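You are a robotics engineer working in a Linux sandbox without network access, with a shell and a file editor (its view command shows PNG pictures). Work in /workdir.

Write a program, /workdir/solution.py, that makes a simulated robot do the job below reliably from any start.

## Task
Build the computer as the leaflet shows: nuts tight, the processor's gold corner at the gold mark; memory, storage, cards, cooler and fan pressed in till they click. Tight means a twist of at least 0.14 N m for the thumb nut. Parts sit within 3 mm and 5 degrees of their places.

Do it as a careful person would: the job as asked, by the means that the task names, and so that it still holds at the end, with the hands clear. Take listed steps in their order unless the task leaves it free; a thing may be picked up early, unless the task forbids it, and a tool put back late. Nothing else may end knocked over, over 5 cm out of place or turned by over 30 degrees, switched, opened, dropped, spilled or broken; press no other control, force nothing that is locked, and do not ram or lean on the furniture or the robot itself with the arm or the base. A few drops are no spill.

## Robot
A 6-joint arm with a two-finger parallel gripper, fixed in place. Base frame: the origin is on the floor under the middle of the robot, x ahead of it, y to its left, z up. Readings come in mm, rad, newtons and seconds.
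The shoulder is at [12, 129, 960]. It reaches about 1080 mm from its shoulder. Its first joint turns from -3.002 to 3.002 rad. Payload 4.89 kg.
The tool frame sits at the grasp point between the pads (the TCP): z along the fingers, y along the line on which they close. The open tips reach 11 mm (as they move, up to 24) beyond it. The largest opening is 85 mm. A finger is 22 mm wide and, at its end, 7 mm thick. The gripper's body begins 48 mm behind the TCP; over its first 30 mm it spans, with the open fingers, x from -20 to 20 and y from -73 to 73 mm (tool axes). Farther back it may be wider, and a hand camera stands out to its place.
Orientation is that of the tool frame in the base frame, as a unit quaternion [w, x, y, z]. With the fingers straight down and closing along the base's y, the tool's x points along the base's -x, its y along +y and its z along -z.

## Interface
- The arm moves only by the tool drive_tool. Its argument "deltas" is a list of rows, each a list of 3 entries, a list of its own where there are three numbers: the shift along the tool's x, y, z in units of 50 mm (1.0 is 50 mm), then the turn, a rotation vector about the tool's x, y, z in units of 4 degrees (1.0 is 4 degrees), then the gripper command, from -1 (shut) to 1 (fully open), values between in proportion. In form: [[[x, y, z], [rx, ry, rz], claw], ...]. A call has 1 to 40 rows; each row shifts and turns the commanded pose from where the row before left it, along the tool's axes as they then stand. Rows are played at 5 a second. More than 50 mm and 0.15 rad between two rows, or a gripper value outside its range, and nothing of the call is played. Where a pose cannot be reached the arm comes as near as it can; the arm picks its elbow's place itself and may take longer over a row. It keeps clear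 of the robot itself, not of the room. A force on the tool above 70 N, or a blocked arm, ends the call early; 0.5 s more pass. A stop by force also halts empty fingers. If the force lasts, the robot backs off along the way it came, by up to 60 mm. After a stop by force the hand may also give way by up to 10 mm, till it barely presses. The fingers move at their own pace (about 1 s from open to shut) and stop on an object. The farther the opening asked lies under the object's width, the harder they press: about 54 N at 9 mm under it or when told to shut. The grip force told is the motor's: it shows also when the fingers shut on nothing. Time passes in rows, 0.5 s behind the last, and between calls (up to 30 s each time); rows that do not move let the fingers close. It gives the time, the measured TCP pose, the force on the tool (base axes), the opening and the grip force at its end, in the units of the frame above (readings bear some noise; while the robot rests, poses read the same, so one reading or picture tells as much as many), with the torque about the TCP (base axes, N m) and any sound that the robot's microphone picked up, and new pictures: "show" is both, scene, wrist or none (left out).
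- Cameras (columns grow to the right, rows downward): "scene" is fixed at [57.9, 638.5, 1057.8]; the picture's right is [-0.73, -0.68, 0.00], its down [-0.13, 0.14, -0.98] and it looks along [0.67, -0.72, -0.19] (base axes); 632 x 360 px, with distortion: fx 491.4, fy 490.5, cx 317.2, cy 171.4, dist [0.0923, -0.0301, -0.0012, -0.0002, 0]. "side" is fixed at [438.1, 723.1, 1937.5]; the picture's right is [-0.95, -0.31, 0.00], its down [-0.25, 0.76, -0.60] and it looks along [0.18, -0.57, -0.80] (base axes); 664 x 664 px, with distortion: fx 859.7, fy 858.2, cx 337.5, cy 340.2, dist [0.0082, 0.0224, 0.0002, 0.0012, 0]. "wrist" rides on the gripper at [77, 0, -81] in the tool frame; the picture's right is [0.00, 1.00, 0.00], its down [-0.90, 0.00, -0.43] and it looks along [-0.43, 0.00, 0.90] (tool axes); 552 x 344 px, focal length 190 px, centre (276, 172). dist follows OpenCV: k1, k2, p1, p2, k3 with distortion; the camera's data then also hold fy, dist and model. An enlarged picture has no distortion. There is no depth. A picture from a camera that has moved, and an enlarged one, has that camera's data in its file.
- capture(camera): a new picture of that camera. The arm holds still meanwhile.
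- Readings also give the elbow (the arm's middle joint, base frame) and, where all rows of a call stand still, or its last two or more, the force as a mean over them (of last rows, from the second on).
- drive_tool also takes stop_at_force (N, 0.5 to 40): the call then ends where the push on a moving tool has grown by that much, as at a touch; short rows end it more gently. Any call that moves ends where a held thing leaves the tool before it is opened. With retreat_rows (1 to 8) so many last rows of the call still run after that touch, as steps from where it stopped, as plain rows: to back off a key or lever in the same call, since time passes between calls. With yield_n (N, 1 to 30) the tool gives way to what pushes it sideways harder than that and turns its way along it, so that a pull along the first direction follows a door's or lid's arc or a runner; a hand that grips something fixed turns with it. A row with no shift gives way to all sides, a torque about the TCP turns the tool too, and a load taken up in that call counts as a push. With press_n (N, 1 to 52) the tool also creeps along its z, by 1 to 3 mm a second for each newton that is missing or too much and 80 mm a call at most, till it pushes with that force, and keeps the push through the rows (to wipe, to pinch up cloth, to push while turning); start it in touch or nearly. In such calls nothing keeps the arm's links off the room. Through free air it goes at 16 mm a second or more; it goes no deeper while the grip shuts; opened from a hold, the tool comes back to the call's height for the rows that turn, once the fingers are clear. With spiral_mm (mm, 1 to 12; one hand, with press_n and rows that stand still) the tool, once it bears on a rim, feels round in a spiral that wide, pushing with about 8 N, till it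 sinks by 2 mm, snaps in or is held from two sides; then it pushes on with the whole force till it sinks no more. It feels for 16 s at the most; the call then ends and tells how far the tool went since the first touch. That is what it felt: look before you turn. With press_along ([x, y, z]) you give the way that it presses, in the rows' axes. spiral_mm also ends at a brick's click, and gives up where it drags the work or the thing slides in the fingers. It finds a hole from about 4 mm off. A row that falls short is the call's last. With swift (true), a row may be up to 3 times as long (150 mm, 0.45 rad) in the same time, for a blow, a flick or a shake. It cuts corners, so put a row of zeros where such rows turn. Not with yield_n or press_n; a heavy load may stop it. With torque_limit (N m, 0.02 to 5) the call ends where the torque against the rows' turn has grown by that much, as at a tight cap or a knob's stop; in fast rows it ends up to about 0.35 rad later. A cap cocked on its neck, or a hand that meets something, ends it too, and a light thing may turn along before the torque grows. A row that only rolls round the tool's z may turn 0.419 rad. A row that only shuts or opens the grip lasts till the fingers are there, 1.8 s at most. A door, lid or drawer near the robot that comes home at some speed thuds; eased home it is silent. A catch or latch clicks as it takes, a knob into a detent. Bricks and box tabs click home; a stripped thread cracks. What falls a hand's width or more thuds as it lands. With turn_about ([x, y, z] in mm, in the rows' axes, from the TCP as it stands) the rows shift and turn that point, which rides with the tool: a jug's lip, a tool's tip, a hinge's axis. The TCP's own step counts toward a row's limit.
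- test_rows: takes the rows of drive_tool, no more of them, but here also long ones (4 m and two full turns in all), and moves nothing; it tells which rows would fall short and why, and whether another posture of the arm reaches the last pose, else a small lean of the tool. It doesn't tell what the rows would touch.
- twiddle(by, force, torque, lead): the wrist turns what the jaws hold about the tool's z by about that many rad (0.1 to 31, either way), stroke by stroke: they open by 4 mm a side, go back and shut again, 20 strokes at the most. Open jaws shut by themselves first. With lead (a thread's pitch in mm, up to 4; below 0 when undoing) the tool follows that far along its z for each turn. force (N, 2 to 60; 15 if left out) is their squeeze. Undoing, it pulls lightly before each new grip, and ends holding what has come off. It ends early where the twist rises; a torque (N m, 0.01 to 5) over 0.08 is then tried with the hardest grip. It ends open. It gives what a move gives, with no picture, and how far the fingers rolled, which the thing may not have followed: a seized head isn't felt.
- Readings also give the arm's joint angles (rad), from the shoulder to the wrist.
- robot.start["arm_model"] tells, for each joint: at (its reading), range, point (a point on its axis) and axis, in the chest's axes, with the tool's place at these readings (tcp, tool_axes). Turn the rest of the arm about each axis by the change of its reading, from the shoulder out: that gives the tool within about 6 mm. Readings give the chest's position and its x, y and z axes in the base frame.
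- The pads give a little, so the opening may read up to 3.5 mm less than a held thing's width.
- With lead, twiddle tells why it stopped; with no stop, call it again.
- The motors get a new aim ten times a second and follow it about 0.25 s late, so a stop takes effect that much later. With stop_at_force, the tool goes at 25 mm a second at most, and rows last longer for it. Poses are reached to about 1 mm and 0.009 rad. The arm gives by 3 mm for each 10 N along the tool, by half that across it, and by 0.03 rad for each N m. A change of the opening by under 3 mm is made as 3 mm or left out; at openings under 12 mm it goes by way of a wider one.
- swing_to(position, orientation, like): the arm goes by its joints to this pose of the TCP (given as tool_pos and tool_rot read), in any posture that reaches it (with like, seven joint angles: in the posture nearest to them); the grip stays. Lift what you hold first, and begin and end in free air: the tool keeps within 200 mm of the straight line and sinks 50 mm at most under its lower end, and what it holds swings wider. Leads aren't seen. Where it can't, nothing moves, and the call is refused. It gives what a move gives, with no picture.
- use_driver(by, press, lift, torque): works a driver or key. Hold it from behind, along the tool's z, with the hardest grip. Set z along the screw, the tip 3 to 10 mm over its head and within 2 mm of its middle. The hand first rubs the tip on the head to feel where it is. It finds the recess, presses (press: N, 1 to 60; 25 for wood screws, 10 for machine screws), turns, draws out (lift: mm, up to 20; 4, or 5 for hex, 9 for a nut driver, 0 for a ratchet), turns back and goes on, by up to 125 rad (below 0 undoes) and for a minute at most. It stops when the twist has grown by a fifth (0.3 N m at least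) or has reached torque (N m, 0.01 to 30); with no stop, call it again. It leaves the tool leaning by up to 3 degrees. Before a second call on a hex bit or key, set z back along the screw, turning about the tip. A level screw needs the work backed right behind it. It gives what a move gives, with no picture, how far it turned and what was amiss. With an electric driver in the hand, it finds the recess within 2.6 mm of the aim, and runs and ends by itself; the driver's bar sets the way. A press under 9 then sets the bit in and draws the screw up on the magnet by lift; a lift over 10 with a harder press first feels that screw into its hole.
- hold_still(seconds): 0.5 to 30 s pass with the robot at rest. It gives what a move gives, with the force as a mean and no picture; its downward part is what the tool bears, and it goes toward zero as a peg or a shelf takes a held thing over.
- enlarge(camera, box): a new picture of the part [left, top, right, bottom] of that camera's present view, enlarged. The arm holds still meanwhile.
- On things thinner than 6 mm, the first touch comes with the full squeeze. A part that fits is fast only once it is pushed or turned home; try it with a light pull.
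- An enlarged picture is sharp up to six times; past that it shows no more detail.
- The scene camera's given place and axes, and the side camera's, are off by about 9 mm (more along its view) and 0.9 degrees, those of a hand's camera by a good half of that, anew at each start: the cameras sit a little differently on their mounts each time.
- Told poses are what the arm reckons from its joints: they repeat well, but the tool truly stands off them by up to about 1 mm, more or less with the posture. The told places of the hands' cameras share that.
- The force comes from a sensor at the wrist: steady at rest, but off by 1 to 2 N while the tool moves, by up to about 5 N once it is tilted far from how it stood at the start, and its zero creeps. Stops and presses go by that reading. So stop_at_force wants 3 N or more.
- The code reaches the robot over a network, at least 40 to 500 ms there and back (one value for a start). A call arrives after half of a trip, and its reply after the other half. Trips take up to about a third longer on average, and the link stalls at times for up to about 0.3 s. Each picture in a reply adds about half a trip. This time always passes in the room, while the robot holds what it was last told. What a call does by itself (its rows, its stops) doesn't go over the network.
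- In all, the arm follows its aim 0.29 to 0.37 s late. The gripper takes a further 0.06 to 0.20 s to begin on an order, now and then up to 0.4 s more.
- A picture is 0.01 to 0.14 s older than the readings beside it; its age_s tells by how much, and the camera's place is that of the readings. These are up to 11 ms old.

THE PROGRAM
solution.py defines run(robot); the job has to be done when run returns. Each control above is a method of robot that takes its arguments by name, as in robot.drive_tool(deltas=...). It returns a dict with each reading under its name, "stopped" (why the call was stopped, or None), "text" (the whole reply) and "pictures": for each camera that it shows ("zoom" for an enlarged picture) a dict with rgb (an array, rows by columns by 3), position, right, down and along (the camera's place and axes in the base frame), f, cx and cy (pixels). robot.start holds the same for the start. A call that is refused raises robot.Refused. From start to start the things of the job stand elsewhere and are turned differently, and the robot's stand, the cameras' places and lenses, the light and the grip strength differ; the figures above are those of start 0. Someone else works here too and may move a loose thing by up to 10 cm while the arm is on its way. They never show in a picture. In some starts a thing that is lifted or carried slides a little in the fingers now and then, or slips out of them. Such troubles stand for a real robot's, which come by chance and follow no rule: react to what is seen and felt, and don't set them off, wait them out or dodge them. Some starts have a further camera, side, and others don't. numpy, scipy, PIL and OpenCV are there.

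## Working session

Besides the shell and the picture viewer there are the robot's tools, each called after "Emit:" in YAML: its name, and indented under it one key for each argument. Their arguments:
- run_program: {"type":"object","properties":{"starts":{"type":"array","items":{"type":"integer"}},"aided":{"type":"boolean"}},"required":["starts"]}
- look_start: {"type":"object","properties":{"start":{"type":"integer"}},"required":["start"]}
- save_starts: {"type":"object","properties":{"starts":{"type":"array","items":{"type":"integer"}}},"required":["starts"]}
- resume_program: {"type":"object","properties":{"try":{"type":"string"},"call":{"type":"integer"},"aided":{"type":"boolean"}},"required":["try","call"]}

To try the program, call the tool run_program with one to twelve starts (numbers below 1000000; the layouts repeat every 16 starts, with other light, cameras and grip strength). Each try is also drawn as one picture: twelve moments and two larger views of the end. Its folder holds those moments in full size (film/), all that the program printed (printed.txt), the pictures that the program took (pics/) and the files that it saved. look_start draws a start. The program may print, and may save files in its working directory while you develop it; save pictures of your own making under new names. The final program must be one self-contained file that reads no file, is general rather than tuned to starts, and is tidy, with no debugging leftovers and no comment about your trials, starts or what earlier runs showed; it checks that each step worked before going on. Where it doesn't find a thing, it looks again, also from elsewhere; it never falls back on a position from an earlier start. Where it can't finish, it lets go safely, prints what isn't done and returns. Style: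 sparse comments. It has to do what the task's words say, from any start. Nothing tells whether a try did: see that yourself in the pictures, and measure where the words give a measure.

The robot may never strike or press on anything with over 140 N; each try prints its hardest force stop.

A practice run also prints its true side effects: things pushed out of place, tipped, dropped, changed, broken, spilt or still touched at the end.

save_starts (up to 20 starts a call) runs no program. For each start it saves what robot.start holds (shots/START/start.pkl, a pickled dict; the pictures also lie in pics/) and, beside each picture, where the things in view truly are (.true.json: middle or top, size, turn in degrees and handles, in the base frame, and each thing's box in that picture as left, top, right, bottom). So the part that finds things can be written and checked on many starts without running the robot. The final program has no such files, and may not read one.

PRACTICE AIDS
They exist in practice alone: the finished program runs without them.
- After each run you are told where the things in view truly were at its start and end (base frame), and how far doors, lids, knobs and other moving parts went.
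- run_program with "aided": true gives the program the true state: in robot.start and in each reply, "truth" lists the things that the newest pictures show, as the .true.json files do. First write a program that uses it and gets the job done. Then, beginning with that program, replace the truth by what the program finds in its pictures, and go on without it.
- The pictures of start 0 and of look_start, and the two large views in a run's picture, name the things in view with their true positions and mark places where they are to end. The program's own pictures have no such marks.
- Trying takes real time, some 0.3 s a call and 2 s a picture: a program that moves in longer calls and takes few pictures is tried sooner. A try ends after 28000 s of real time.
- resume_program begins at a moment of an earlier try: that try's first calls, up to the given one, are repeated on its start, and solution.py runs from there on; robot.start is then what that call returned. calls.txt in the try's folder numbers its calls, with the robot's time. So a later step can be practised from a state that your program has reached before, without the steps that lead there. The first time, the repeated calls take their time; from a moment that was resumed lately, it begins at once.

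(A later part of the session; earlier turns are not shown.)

Emit:
run_program:
  starts: [102,118,134,150,166,182,198,98,114,130,146,109]
  aided: true

```text
start 102: the program ran to its end; ended at 201 s after 95 calls; force stops 0; side effects: none; picture: runs/025_start102/film.png
truly, at the start (base frame, mm): mainboard middle [937.0, 210.0, 756.0], turned -90.0 degrees; spacer middle [799.0, 191.0, 747.0], turned -5.0 degrees; spacer middle [698.0, 190.0, 747.0], turned 21.0 degrees; spacer middle [752.0, 65.0, 747.0], turned -132.0 degrees; spacer middle [785.0, -2.0, 747.0], turned 1.0 degrees; processor middle [752.0, 125.0, 754.0], turned -90.0 degrees; power supply middle [815.0, -406.0, 781.0], turned 11.0 degrees; drive middle [975.0, -455.0, 778.0], turned 0.0 degrees; thumb nut middle [743.0, -74.0, 747.0], turned 138.0 degrees; thumb nut middle [738.0, -138.0, 747.0], turned 52.0 degrees; thumb nut middle [779.0, -200.0, 747.0], turned -175.0 degrees; thumb nut middle [739.0, -217.0, 747.0], turned 162.0 degrees; storage module middle [723.0, -532.0, 747.0], turned 13.0 degrees; memory stick middle [889.0, -415.0, 761.0], turned 0.0 degrees; memory stick middle [929.0, -415.0, 761.0], turned 0.0 degrees; cooler middle [745.0, 275.0, 782.0], turned -177.0 degrees
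truly, at the end (base frame, mm): mainboard middle [937.0, 210.0, 756.0], turned -90.0 degrees; spacer middle [799.0, 191.0, 747.0], turned -5.0 degrees; spacer middle [698.0, 190.0, 747.0], turned 21.0 degrees; spacer middle [752.0, 65.0, 747.0], turned -132.0 degrees; spacer middle [774.0, -3.0, 747.0], turned 17.0 degrees; processor middle [752.0, 125.0, 754.0], turned -90.0 degrees; power supply middle [815.0, -406.0, 781.0], turned 11.0 degrees; drive middle [918.0, -263.0, 793.0], turned 90.0 degrees; thumb nut middle [743.0, -74.0, 747.0], turned 138.0 degrees; thumb nut middle [738.0, -138.0, 747.0], turned 52.0 degrees; thumb nut middle [779.0, -200.0, 747.0], turned -175.0 degrees; thumb nut middle [739.0, -217.0, 747.0], turned 162.0 degrees; storage module middle [723.0, -532.0, 747.0], turned 13.0 degrees; memory stick middle [889.0, -415.0, 761.0], turned 0.0 degrees; memory stick middle [929.0, -415.0, 761.0], turned 0.0 degrees; cooler middle [745.0, 275.0, 782.0], turned -177.0 degrees
network card light False z 50 lean 8 grip 50 [-1.2   0.    1.63  0.   -0.03  0.  ]
graphics card light False z 52 lean 28 grip 54 [ 1.84  0.    7.41  0.   -0.13  0.  ]
drive light True z 58 lean 18 grip 53 [ 0.14  0.   -1.2   0.   -0.03  0.  ]

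start 118: the program ran to its end; ended at 170 s after 72 calls; force stops 0; side effects: none; picture: runs/025_start118/film.png
truly, at the start (base frame, mm): mainboard middle [937.0, 210.0, 756.0], turned -90.0 degrees; spacer middle [799.0, 191.0, 747.0], turned -5.0 degrees; spacer middle [698.0, 190.0, 747.0], turned 21.0 degrees; spacer middle [752.0, 65.0, 747.0], turned -132.0 degrees; spacer middle [785.0, -2.0, 747.0], turned 1.0 degrees; processor middle [752.0, 125.0, 754.0], turned -90.0 degrees; power supply middle [815.0, -406.0, 781.0], turned 11.0 degrees; drive middle [975.0, -455.0, 778.0], turned 0.0 degrees; thumb nut middle [743.0, -74.0, 747.0], turned 138.0 degrees; thumb nut middle [738.0, -138.0, 747.0], turned 52.0 degrees; thumb nut middle [779.0, -200.0, 747.0], turned -175.0 degrees; thumb nut middle [739.0, -217.0, 747.0], turned 162.0 degrees; storage module middle [723.0, -532.0, 747.0], turned 13.0 degrees; memory stick middle [889.0, -415.0, 761.0], turned 0.0 degrees; memory stick middle [929.0, -415.0, 761.0], turned 0.0 degrees; cooler middle [745.0, 275.0, 782.0], turned -177.0 degrees
truly, at the end (base frame, mm): mainboard middle [937.0, 210.0, 756.0], turned -90.0 degrees; spacer middle [799.0, 191.0, 747.0], turned -5.0 degrees; spacer middle [698.0, 190.0, 747.0], turned 21.0 degrees; spacer middle [752.0, 65.0, 747.0], turned -132.0 degrees; spacer middle [785.0, -2.0, 747.0], turned 1.0 degrees; processor middle [752.0, 125.0, 754.0], turned -90.0 degrees; power supply middle [815.0, -406.0, 781.0], turned 11.0 degrees; drive middle [922.0, -263.0, 785.0], turned 90.0 degrees; thumb nut middle [743.0, -74.0, 747.0], turned 138.0 degrees; thumb nut middle [738.0, -138.0, 747.0], turned 52.0 degrees; thumb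 nut middle [779.0, -200.0, 747.0], turned -175.0 degrees; thumb nut middle [739.0, -217.0, 747.0], turned 162.0 degrees; storage module middle [723.0, -532.0, 747.0], turned 13.0 degrees; memory stick middle [889.0, -415.0, 761.0], turned 0.0 degrees; memory stick middle [929.0, -415.0, 761.0], turned 0.0 degrees; cooler middle [745.0, 275.0, 782.0], turned -177.0 degrees
network card light True z 50 FAILED Failed('it is stuck in the rack')
graphics card light True z 52 FAILED AttributeError("'NoneType' object has no attribute 'T'")
drive light True z 58 lean 16 grip 54 [-1.83  0.    1.21  0.   -0.02  0.  ]

start 134: the program ran to its end; ended at 183 s after 76 calls; force stops 0; side effects: none; picture: runs/025_start134/film.png
truly, at the start (base frame, mm): mainboard middle [937.0, 210.0, 756.0], turned -90.0 degrees; spacer middle [799.0, 191.0, 747.0], turned -5.0 degrees; spacer middle [698.0, 190.0, 747.0], turned 21.0 degrees; spacer middle [752.0, 65.0, 747.0], turned -132.0 degrees; spacer middle [785.0, -2.0, 747.0], turned 1.0 degrees; processor middle [752.0, 125.0, 754.0], turned -90.0 degrees; power supply middle [815.0, -406.0, 781.0], turned 11.0 degrees; drive middle [975.0, -455.0, 778.0], turned 0.0 degrees; thumb nut middle [743.0, -74.0, 747.0], turned 138.0 degrees; thumb nut middle [738.0, -138.0, 747.0], turned 52.0 degrees; thumb nut middle [779.0, -200.0, 747.0], turned -175.0 degrees; thumb nut middle [739.0, -217.0, 747.0], turned 162.0 degrees; storage module middle [723.0, -532.0, 747.0], turned 13.0 degrees; memory stick middle [889.0, -415.0, 761.0], turned 0.0 degrees; memory stick middle [929.0, -415.0, 761.0], turned 0.0 degrees; cooler middle [745.0, 275.0, 782.0], turned -177.0 degrees
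truly, at the end (base frame, mm): mainboard middle [937.0, 210.0, 756.0], turned -90.0 degrees; spacer middle [799.0, 191.0, 747.0], turned -5.0 degrees; spacer middle [698.0, 190.0, 747.0], turned 21.0 degrees; spacer middle [752.0, 65.0, 747.0], turned -132.0 degrees; spacer middle [785.0, -2.0, 747.0], turned 1.0 degrees; processor middle [752.0, 125.0, 754.0], turned -90.0 degrees; power supply middle [815.0, -406.0, 781.0], turned 11.0 degrees; drive middle [975.0, -454.0, 778.0], turned 0.0 degrees; thumb nut middle [743.0, -74.0, 747.0], turned 138.0 degrees; thumb nut middle [738.0, -138.0, 747.0], turned 52.0 degrees; thumb nut middle [779.0, -200.0, 747.0], turned -175.0 degrees; thumb nut middle [739.0, -217.0, 747.0], turned 162.0 degrees; storage module middle [723.0, -532.0, 747.0], turned 13.0 degrees; memory stick middle [889.0, -415.0, 761.0], turned 0.0 degrees; memory stick middle [929.0, -415.0, 761.0], turned 0.0 degrees; cooler middle [745.0, 275.0, 782.0], turned -177.0 degrees
network card light False z 55 FAILED Failed('it is stuck in the rack')
graphics card light False z 52 FAILED AttributeError("'NoneType' object has no attribute 'T'")
drive light False z 58 FAILED Failed('it is stuck in the rack')

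start 150: the program ran to its end; ended at 145 s after 65 calls; force stops 0; side effects: none; picture: runs/025_start150/film.png
truly, at the start (base frame, mm): mainboard middle [937.0, 210.0, 756.0], turned -90.0 degrees; spacer middle [799.0, 191.0, 747.0], turned -5.0 degrees; spacer middle [698.0, 190.0, 747.0], turned 21.0 degrees; spacer middle [752.0, 65.0, 747.0], turned -132.0 degrees; spacer middle [785.0, -2.0, 747.0], turned 1.0 degrees; processor middle [752.0, 125.0, 754.0], turned -90.0 degrees; power supply middle [815.0, -406.0, 781.0], turned 11.0 degrees; drive middle [975.0, -455.0, 778.0], turned 0.0 degrees; thumb nut middle [743.0, -74.0, 747.0], turned 138.0 degrees; thumb nut middle [738.0, -138.0, 747.0], turned 52.0 degrees; thumb nut middle [779.0, -200.0, 747.0], turned -175.0 degrees; thumb nut middle [739.0, -217.0, 747.0], turned 162.0 degrees; storage module middle [723.0, -532.0, 747.0], turned 13.0 degrees; memory stick middle [889.0, -415.0, 761.0], turned 0.0 degrees; memory stick middle [929.0, -415.0, 761.0], turned 0.0 degrees; cooler middle [745.0, 275.0, 782.0], turned -177.0 degrees
truly, at the end (base frame, mm): mainboard middle [937.0, 210.0, 756.0], turned -90.0 degrees; spacer middle [799.0, 191.0, 747.0], turned -5.0 degrees; spacer middle [698.0, 190.0, 747.0], turned 21.0 degrees; spacer middle [752.0, 65.0, 747.0], turned -132.0 degrees; spacer middle [785.0, -2.0, 747.0], turned 1.0 degrees; processor middle [752.0, 125.0, 754.0], turned -90.0 degrees; power supply middle [815.0, -406.0, 781.0], turned 11.0 degrees; drive middle [922.0, -263.0, 785.0], turned 90.0 degrees; thumb nut middle [743.0, -74.0, 747.0], turned 138.0 degrees; thumb nut middle [738.0, -138.0, 747.0], turned 52.0 degrees; thumb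 nut middle [779.0, -200.0, 747.0], turned -175.0 degrees; thumb nut middle [739.0, -217.0, 747.0], turned 162.0 degrees; storage module middle [723.0, -532.0, 747.0], turned 13.0 degrees; memory stick middle [889.0, -415.0, 761.0], turned 0.0 degrees; memory stick middle [929.0, -415.0, 761.0], turned 0.0 degrees; cooler middle [745.0, 275.0, 782.0], turned -177.0 degrees
network card light False z 55 FAILED Failed('it is stuck in the rack')
graphics card light True z 52 FAILED AttributeError("'NoneType' object has no attribute 'T'")
drive light True z 66 lean 18 grip 57 [ 1.74  0.    0.41  0.   -0.02  0.  ]

start 166: the program ran to its end; ended at 150 s after 66 calls; force stops 0; side effects: none; picture: runs/025_start166/film.png
truly, at the start (base frame, mm): mainboard middle [937.0, 210.0, 756.0], turned -90.0 degrees; spacer middle [799.0, 191.0, 747.0], turned -5.0 degrees; spacer middle [698.0, 190.0, 747.0], turned 21.0 degrees; spacer middle [752.0, 65.0, 747.0], turned -132.0 degrees; spacer middle [785.0, -2.0, 747.0], turned 1.0 degrees; processor middle [752.0, 125.0, 754.0], turned -90.0 degrees; power supply middle [815.0, -406.0, 781.0], turned 11.0 degrees; drive middle [975.0, -455.0, 778.0], turned 0.0 degrees; thumb nut middle [743.0, -74.0, 747.0], turned 138.0 degrees; thumb nut middle [738.0, -138.0, 747.0], turned 52.0 degrees; thumb nut middle [779.0, -200.0, 747.0], turned -175.0 degrees; thumb nut middle [739.0, -217.0, 747.0], turned 162.0 degrees; storage module middle [723.0, -532.0, 747.0], turned 13.0 degrees; memory stick middle [889.0, -415.0, 761.0], turned 0.0 degrees; memory stick middle [929.0, -415.0, 761.0], turned 0.0 degrees; cooler middle [745.0, 275.0, 782.0], turned -177.0 degrees
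truly, at the end (base frame, mm): mainboard middle [937.0, 210.0, 756.0], turned -90.0 degrees; spacer middle [799.0, 191.0, 747.0], turned -5.0 degrees; spacer middle [698.0, 190.0, 747.0], turned 21.0 degrees; spacer middle [752.0, 65.0, 747.0], turned -132.0 degrees; spacer middle [785.0, -2.0, 747.0], turned 1.0 degrees; processor middle [752.0, 125.0, 754.0], turned -90.0 degrees; power supply middle [815.0, -406.0, 781.0], turned 11.0 degrees; drive middle [922.0, -263.0, 785.0], turned 90.0 degrees; thumb nut middle [743.0, -74.0, 747.0], turned 138.0 degrees; thumb nut middle [738.0, -138.0, 747.0], turned 52.0 degrees; thumb nut middle [779.0, -200.0, 747.0], turned -175.0 degrees; thumb nut middle [739.0, -217.0, 747.0], turned 162.0 degrees; storage module middle [723.0, -532.0, 747.0], turned 13.0 degrees; memory stick middle [889.0, -415.0, 761.0], turned 0.0 degrees; memory stick middle [929.0, -415.0, 761.0], turned 0.0 degrees; cooler middle [745.0, 275.0, 782.0], turned -177.0 degrees
network card light True z 50 FAILED Failed('it is stuck in the rack')
graphics card light True z 52 FAILED AttributeError("'NoneType' object has no attribute 'T'")
drive light True z 66 lean 16 grip 45 [ 0.63  0.   -0.24  0.   -0.03  0.  ]

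start 182: the program ran to its end; ended at 197 s after 82 calls; force stops 0; side effects: none; picture: runs/025_start182/film.png
truly, at the start (base frame, mm): mainboard middle [937.0, 210.0, 756.0], turned -90.0 degrees; spacer middle [799.0, 191.0, 747.0], turned -5.0 degrees; spacer middle [698.0, 190.0, 747.0], turned 21.0 degrees; spacer middle [752.0, 65.0, 747.0], turned -132.0 degrees; spacer middle [785.0, -2.0, 747.0], turned 1.0 degrees; processor middle [752.0, 125.0, 754.0], turned -90.0 degrees; power supply middle [815.0, -406.0, 781.0], turned 11.0 degrees; drive middle [975.0, -455.0, 778.0], turned 0.0 degrees; thumb nut middle [743.0, -74.0, 747.0], turned 138.0 degrees; thumb nut middle [738.0, -138.0, 747.0], turned 52.0 degrees; thumb nut middle [779.0, -200.0, 747.0], turned -175.0 degrees; thumb nut middle [739.0, -217.0, 747.0], turned 162.0 degrees; storage module middle [723.0, -532.0, 747.0], turned 13.0 degrees; memory stick middle [889.0, -415.0, 761.0], turned 0.0 degrees; memory stick middle [929.0, -415.0, 761.0], turned 0.0 degrees; cooler middle [745.0, 275.0, 782.0], turned -177.0 degrees
truly, at the end (base frame, mm): mainboard middle [937.0, 210.0, 756.0], turned -90.0 degrees; spacer middle [799.0, 191.0, 747.0], turned -5.0 degrees; spacer middle [698.0, 190.0, 747.0], turned 21.0 degrees; spacer middle [752.0, 65.0, 747.0], turned -132.0 degrees; spacer middle [785.0, -2.0, 747.0], turned 2.0 degrees; processor middle [752.0, 125.0, 754.0], turned -90.0 degrees; power supply middle [815.0, -406.0, 781.0], turned 11.0 degrees; drive middle [975.0, -454.0, 778.0], turned 0.0 degrees; thumb nut middle [743.0, -74.0, 747.0], turned 138.0 degrees; thumb nut middle [738.0, -138.0, 747.0], turned 52.0 degrees; thumb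 nut middle [779.0, -200.0, 747.0], turned -175.0 degrees; thumb nut middle [739.0, -217.0, 747.0], turned 162.0 degrees; storage module middle [723.0, -532.0, 747.0], turned 13.0 degrees; memory stick middle [889.0, -415.0, 761.0], turned 0.0 degrees; memory stick middle [929.0, -415.0, 761.0], turned 0.0 degrees; cooler middle [745.0, 275.0, 782.0], turned -177.0 degrees
network card light True z 50 lean 8 grip 14 [-2.13  0.    2.37  0.   -0.01  0.  ]
graphics card light False z 52 FAILED Failed('it is stuck in the rack')
drive light True z 58 FAILED Failed('it is stuck in the rack')

start 198: the program ran to its end; ended at 156 s after 76 calls; force stops 0; side effects: none; picture: runs/025_start198/film.png
truly, at the start (base frame, mm): mainboard middle [937.0, 210.0, 756.0], turned -90.0 degrees; spacer middle [799.0, 191.0, 747.0], turned -5.0 degrees; spacer middle [698.0, 190.0, 747.0], turned 21.0 degrees; spacer middle [752.0, 65.0, 747.0], turned -132.0 degrees; spacer middle [785.0, -2.0, 747.0], turned 1.0 degrees; processor middle [752.0, 125.0, 754.0], turned -90.0 degrees; power supply middle [815.0, -406.0, 781.0], turned 11.0 degrees; drive middle [975.0, -455.0, 778.0], turned 0.0 degrees; thumb nut middle [743.0, -74.0, 747.0], turned 138.0 degrees; thumb nut middle [738.0, -138.0, 747.0], turned 52.0 degrees; thumb nut middle [779.0, -200.0, 747.0], turned -175.0 degrees; thumb nut middle [739.0, -217.0, 747.0], turned 162.0 degrees; storage module middle [723.0, -532.0, 747.0], turned 13.0 degrees; memory stick middle [889.0, -415.0, 761.0], turned 0.0 degrees; memory stick middle [929.0, -415.0, 761.0], turned 0.0 degrees; cooler middle [745.0, 275.0, 782.0], turned -177.0 degrees
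truly, at the end (base frame, mm): mainboard middle [937.0, 210.0, 756.0], turned -90.0 degrees; spacer middle [799.0, 191.0, 747.0], turned -5.0 degrees; spacer middle [698.0, 190.0, 747.0], turned 21.0 degrees; spacer middle [752.0, 65.0, 747.0], turned -132.0 degrees; spacer middle [785.0, -2.0, 747.0], turned 1.0 degrees; processor middle [752.0, 125.0, 754.0], turned -90.0 degrees; power supply middle [815.0, -406.0, 781.0], turned 11.0 degrees; drive middle [975.0, -454.0, 778.0], turned 0.0 degrees; thumb nut middle [743.0, -74.0, 747.0], turned 138.0 degrees; thumb nut middle [738.0, -138.0, 747.0], turned 52.0 degrees; thumb nut middle [779.0, -200.0, 747.0], turned -175.0 degrees; thumb nut middle [739.0, -217.0, 747.0], turned 162.0 degrees; storage module middle [723.0, -532.0, 747.0], turned 13.0 degrees; memory stick middle [889.0, -415.0, 761.0], turned 0.0 degrees; memory stick middle [929.0, -415.0, 761.0], turned 0.0 degrees; cooler middle [745.0, 275.0, 782.0], turned -177.0 degrees
network card light False z 55 FAILED Failed('it is stuck in the rack')
graphics card light True z 52 FAILED AttributeError("'NoneType' object has no attribute 'T'")
drive light False z 66 FAILED Failed('it is stuck in the rack')

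start 98: the program ran to its end; ended at 166 s after 79 calls; force stops 0; side effects: none; picture: runs/025_start98/film.png
truly, at the start (base frame, mm): mainboard middle [887.0, 130.0, 756.0], turned -91.0 degrees; spacer middle [728.0, -35.0, 747.0], turned 127.0 degrees; spacer middle [654.0, -155.0, 747.0], turned 111.0 degrees; spacer middle [780.0, -430.0, 747.0], turned -91.0 degrees; spacer middle [725.0, -87.0, 747.0], turned -125.0 degrees; processor middle [702.0, 25.0, 754.0], turned -90.0 degrees; power supply middle [767.0, -541.0, 781.0], turned 22.0 degrees; drive middle [925.0, -555.0, 778.0], turned 0.0 degrees; thumb nut middle [730.0, -367.0, 747.0], turned -3.0 degrees; thumb nut middle [709.0, -171.0, 747.0], turned 168.0 degrees; thumb nut middle [704.0, -295.0, 747.0], turned 114.0 degrees; thumb nut middle [730.0, -430.0, 747.0], turned -87.0 degrees; storage module middle [670.0, -594.0, 747.0], turned -51.0 degrees; memory stick middle [839.0, -515.0, 761.0], turned 0.0 degrees; memory stick middle [879.0, -515.0, 761.0], turned 0.0 degrees; cooler middle [687.0, 196.0, 782.0], turned 99.0 degrees
truly, at the end (base frame, mm): mainboard middle [887.0, 130.0, 756.0], turned -91.0 degrees; spacer middle [728.0, -35.0, 747.0], turned 127.0 degrees; spacer middle [654.0, -155.0, 747.0], turned 111.0 degrees; spacer middle [780.0, -430.0, 747.0], turned -91.0 degrees; spacer middle [725.0, -86.0, 747.0], turned -125.0 degrees; processor middle [702.0, 25.0, 754.0], turned -90.0 degrees; power supply middle [767.0, -541.0, 781.0], turned 22.0 degrees; drive middle [871.0, -363.0, 794.0], turned 90.0 degrees; thumb nut middle [730.0, -367.0, 747.0], turned -3.0 degrees; thumb nut middle [709.0, -171.0, 747.0], turned 168.0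 degrees; thumb nut middle [704.0, -295.0, 747.0], turned 114.0 degrees; thumb nut middle [730.0, -430.0, 747.0], turned -87.0 degrees; storage module middle [670.0, -594.0, 747.0], turned -51.0 degrees; memory stick middle [839.0, -515.0, 761.0], turned 0.0 degrees; memory stick middle [879.0, -515.0, 761.0], turned 0.0 degrees; cooler middle [687.0, 196.0, 782.0], turned 99.0 degrees
network card light True z 50 lean 0 grip 56 [-1.6   0.    3.47  0.   -0.01  0.  ]
graphics card light False z 52 FAILED Failed('it is stuck in the rack')
drive light True z 66 lean 14 grip 53 [-0.13  0.    0.7   0.   -0.01  0.  ]

start 114: the program ran to its end; ended at 202 s after 90 calls; force stops 0; side effects: none; picture: runs/025_start114/film.png
truly, at the start (base frame, mm): mainboard middle [887.0, 130.0, 756.0], turned -91.0 degrees; spacer middle [728.0, -35.0, 747.0], turned 127.0 degrees; spacer middle [654.0, -155.0, 747.0], turned 111.0 degrees; spacer middle [780.0, -430.0, 747.0], turned -91.0 degrees; spacer middle [725.0, -87.0, 747.0], turned -125.0 degrees; processor middle [702.0, 25.0, 754.0], turned -90.0 degrees; power supply middle [767.0, -541.0, 781.0], turned 22.0 degrees; drive middle [925.0, -555.0, 778.0], turned 0.0 degrees; thumb nut middle [730.0, -367.0, 747.0], turned -3.0 degrees; thumb nut middle [709.0, -171.0, 747.0], turned 168.0 degrees; thumb nut middle [704.0, -295.0, 747.0], turned 114.0 degrees; thumb nut middle [730.0, -430.0, 747.0], turned -87.0 degrees; storage module middle [670.0, -594.0, 747.0], turned -51.0 degrees; memory stick middle [839.0, -515.0, 761.0], turned 0.0 degrees; memory stick middle [879.0, -515.0, 761.0], turned 0.0 degrees; cooler middle [687.0, 196.0, 782.0], turned 99.0 degrees
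truly, at the end (base frame, mm): mainboard middle [887.0, 130.0, 756.0], turned -91.0 degrees; spacer middle [728.0, -35.0, 747.0], turned 127.0 degrees; spacer middle [654.0, -155.0, 747.0], turned 111.0 degrees; spacer middle [780.0, -430.0, 747.0], turned -91.0 degrees; spacer middle [724.0, -85.0, 747.0], turned -125.0 degrees; processor middle [702.0, 25.0, 754.0], turned -90.0 degrees; power supply middle [767.0, -541.0, 781.0], turned 22.0 degrees; drive middle [925.0, -555.0, 778.0], turned 0.0 degrees; thumb nut middle [730.0, -367.0, 747.0], turned -3.0 degrees; thumb nut middle [709.0, -171.0, 747.0], turned 168.0 degrees; thumb nut middle [704.0, -295.0, 747.0], turned 114.0 degrees; thumb nut middle [730.0, -430.0, 747.0], turned -87.0 degrees; storage module middle [670.0, -594.0, 747.0], turned -51.0 degrees; memory stick middle [839.0, -515.0, 761.0], turned 0.0 degrees; memory stick middle [879.0, -515.0, 761.0], turned 0.0 degrees; cooler middle [687.0, 196.0, 782.0], turned 99.0 degrees
network card light True z 50 lean 0 grip 50 [-4.97  0.    4.44  0.   -0.    0.  ]
graphics card light True z 52 lean 24 grip 53 [ 1.59  0.    8.14  0.   -0.07  0.  ]
drive light False z 58 FAILED Failed('it is stuck in the rack')

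start 130: the program ran to its end; ended at 156 s after 70 calls; force stops 0; side effects: none; picture: runs/025_start130/film.png
truly, at the start (base frame, mm): mainboard middle [887.0, 130.0, 756.0], turned -91.0 degrees; spacer middle [728.0, -35.0, 747.0], turned 127.0 degrees; spacer middle [654.0, -155.0, 747.0], turned 111.0 degrees; spacer middle [780.0, -430.0, 747.0], turned -91.0 degrees; spacer middle [725.0, -87.0, 747.0], turned -125.0 degrees; processor middle [702.0, 25.0, 754.0], turned -90.0 degrees; power supply middle [767.0, -541.0, 781.0], turned 22.0 degrees; drive middle [925.0, -555.0, 778.0], turned 0.0 degrees; thumb nut middle [730.0, -367.0, 747.0], turned -3.0 degrees; thumb nut middle [709.0, -171.0, 747.0], turned 168.0 degrees; thumb nut middle [704.0, -295.0, 747.0], turned 114.0 degrees; thumb nut middle [730.0, -430.0, 747.0], turned -87.0 degrees; storage module middle [670.0, -594.0, 747.0], turned -51.0 degrees; memory stick middle [839.0, -515.0, 761.0], turned 0.0 degrees; memory stick middle [879.0, -515.0, 761.0], turned 0.0 degrees; cooler middle [687.0, 196.0, 782.0], turned 99.0 degrees
truly, at the end (base frame, mm): mainboard middle [887.0, 130.0, 756.0], turned -91.0 degrees; spacer middle [728.0, -35.0, 747.0], turned 127.0 degrees; spacer middle [654.0, -155.0, 747.0], turned 111.0 degrees; spacer middle [780.0, -430.0, 747.0], turned -91.0 degrees; spacer middle [725.0, -86.0, 747.0], turned -125.0 degrees; processor middle [702.0, 25.0, 754.0], turned -90.0 degrees; power supply middle [767.0, -541.0, 781.0], turned 22.0 degrees; drive middle [872.0, -363.0, 785.0], turned 90.0 degrees; thumb nut middle [730.0, -367.0, 747.0], turned -3.0 degrees; thumb nut middle [709.0, -171.0, 747.0], turned 168.0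 degrees; thumb nut middle [704.0, -295.0, 747.0], turned 114.0 degrees; thumb nut middle [730.0, -430.0, 747.0], turned -87.0 degrees; storage module middle [670.0, -594.0, 747.0], turned -51.0 degrees; memory stick middle [839.0, -515.0, 761.0], turned 0.0 degrees; memory stick middle [879.0, -515.0, 761.0], turned 0.0 degrees; cooler middle [687.0, 196.0, 782.0], turned 99.0 degrees
network card light True z 50 lean 0 grip 49 [-1.31  0.    0.41  0.   -0.01  0.  ]
graphics card light True z 52 FAILED Lost('it slipped from the fingers')
drive light True z 66 lean 12 grip 45 [0.45 0.   1.51 0.   0.01 0.  ]

start 146: the program ran to its end; ended at 205 s after 79 calls; force stops 0; side effects: none; picture: runs/025_start146/film.png
truly, at the start (base frame, mm): mainboard middle [887.0, 130.0, 756.0], turned -91.0 degrees; spacer middle [728.0, -35.0, 747.0], turned 127.0 degrees; spacer middle [654.0, -155.0, 747.0], turned 111.0 degrees; spacer middle [780.0, -430.0, 747.0], turned -91.0 degrees; spacer middle [725.0, -87.0, 747.0], turned -125.0 degrees; processor middle [702.0, 25.0, 754.0], turned -90.0 degrees; power supply middle [767.0, -541.0, 781.0], turned 22.0 degrees; drive middle [925.0, -555.0, 778.0], turned 0.0 degrees; thumb nut middle [730.0, -367.0, 747.0], turned -3.0 degrees; thumb nut middle [709.0, -171.0, 747.0], turned 168.0 degrees; thumb nut middle [704.0, -295.0, 747.0], turned 114.0 degrees; thumb nut middle [730.0, -430.0, 747.0], turned -87.0 degrees; storage module middle [670.0, -594.0, 747.0], turned -51.0 degrees; memory stick middle [839.0, -515.0, 761.0], turned 0.0 degrees; memory stick middle [879.0, -515.0, 761.0], turned 0.0 degrees; cooler middle [687.0, 196.0, 782.0], turned 99.0 degrees
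truly, at the end (base frame, mm): mainboard middle [887.0, 130.0, 756.0], turned -91.0 degrees; spacer middle [728.0, -35.0, 747.0], turned 127.0 degrees; spacer middle [654.0, -155.0, 747.0], turned 111.0 degrees; spacer middle [780.0, -430.0, 747.0], turned -91.0 degrees; spacer middle [725.0, -86.0, 747.0], turned -125.0 degrees; processor middle [702.0, 25.0, 754.0], turned -90.0 degrees; power supply middle [767.0, -541.0, 781.0], turned 22.0 degrees; drive middle [872.0, -363.0, 785.0], turned 90.0 degrees; thumb nut middle [730.0, -367.0, 747.0], turned -3.0 degrees; thumb nut middle [709.0, -171.0, 747.0], turned 168.0 degrees; thumb nut middle [704.0, -295.0, 747.0], turned 114.0 degrees; thumb nut middle [730.0, -430.0, 747.0], turned -87.0 degrees; storage module middle [670.0, -594.0, 747.0], turned -51.0 degrees; memory stick middle [839.0, -515.0, 761.0], turned 0.0 degrees; memory stick middle [879.0, -515.0, 761.0], turned 0.0 degrees; cooler middle [687.0, 196.0, 782.0], turned 99.0 degrees
network card light True z 55 lean 0 grip 49 [-3.18  0.    1.93  0.   -0.01  0.  ]
graphics card light False z 52 FAILED Failed('it is stuck in the rack')
drive light True z 58 lean 14 grip 52 [ 0.24  0.   -1.03  0.   -0.01  0.  ]

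start 109: the program ran to its end; ended at 180 s after 77 calls; force stops 0; side effects: none; picture: runs/025_start109/film.png
truly, at the start (base frame, mm): mainboard middle [924.0, 149.0, 756.0], turned -95.0 degrees; spacer middle [837.0, 338.0, 747.0], turned -152.0 degrees; spacer middle [661.0, 23.0, 747.0], turned 68.0 degrees; spacer middle [653.0, -390.0, 747.0], turned 37.0 degrees; spacer middle [721.0, 14.0, 747.0], turned -35.0 degrees; processor middle [702.0, 75.0, 754.0], turned -90.0 degrees; power supply middle [756.0, -489.0, 781.0], turned 3.0 degrees; drive middle [925.0, -505.0, 778.0], turned 0.0 degrees; thumb nut middle [706.0, -169.0, 747.0], turned 115.0 degrees; thumb nut middle [728.0, -364.0, 747.0], turned 85.0 degrees; thumb nut middle [705.0, -236.0, 747.0], turned -136.0 degrees; thumb nut middle [646.0, -305.0, 747.0], turned -98.0 degrees; storage module middle [685.0, -499.0, 747.0], turned -73.0 degrees; memory stick middle [839.0, -465.0, 761.0], turned 0.0 degrees; memory stick middle [879.0, -465.0, 761.0], turned 0.0 degrees; cooler middle [685.0, 314.0, 782.0], turned 171.0 degrees
truly, at the end (base frame, mm): mainboard middle [924.0, 149.0, 756.0], turned -95.0 degrees; spacer middle [837.0, 338.0, 747.0], turned -152.0 degrees; spacer middle [661.0, 23.0, 747.0], turned 68.0 degrees; spacer middle [653.0, -390.0, 747.0], turned 37.0 degrees; spacer middle [721.0, 14.0, 747.0], turned -35.0 degrees; processor middle [702.0, 75.0, 754.0], turned -90.0 degrees; power supply middle [756.0, -489.0, 781.0], turned 3.0 degrees; drive middle [872.0, -313.0, 785.0], turned 90.0 degrees; thumb nut middle [706.0, -169.0, 747.0], turned 115.0 degrees; thumb nut middle [728.0, -364.0, 747.0], turned 85.0 degrees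; thumb nut middle [705.0, -236.0, 747.0], turned -136.0 degrees; thumb nut middle [646.0, -305.0, 747.0], turned -98.0 degrees; storage module middle [685.0, -499.0, 747.0], turned -73.0 degrees; memory stick middle [839.0, -465.0, 761.0], turned 0.0 degrees; memory stick middle [879.0, -465.0, 761.0], turned 0.0 degrees; cooler middle [685.0, 314.0, 782.0], turned 171.0 degrees
network card light True z 55 lean 0 grip 60 [ 1.59  0.    1.76  0.   -0.    0.  ]
graphics card light True z 52 FAILED Failed('it is stuck in the rack')
drive light True z 66 lean 0 grip 62 [-0.4   0.   -0.03  0.    0.01  0.  ]
```

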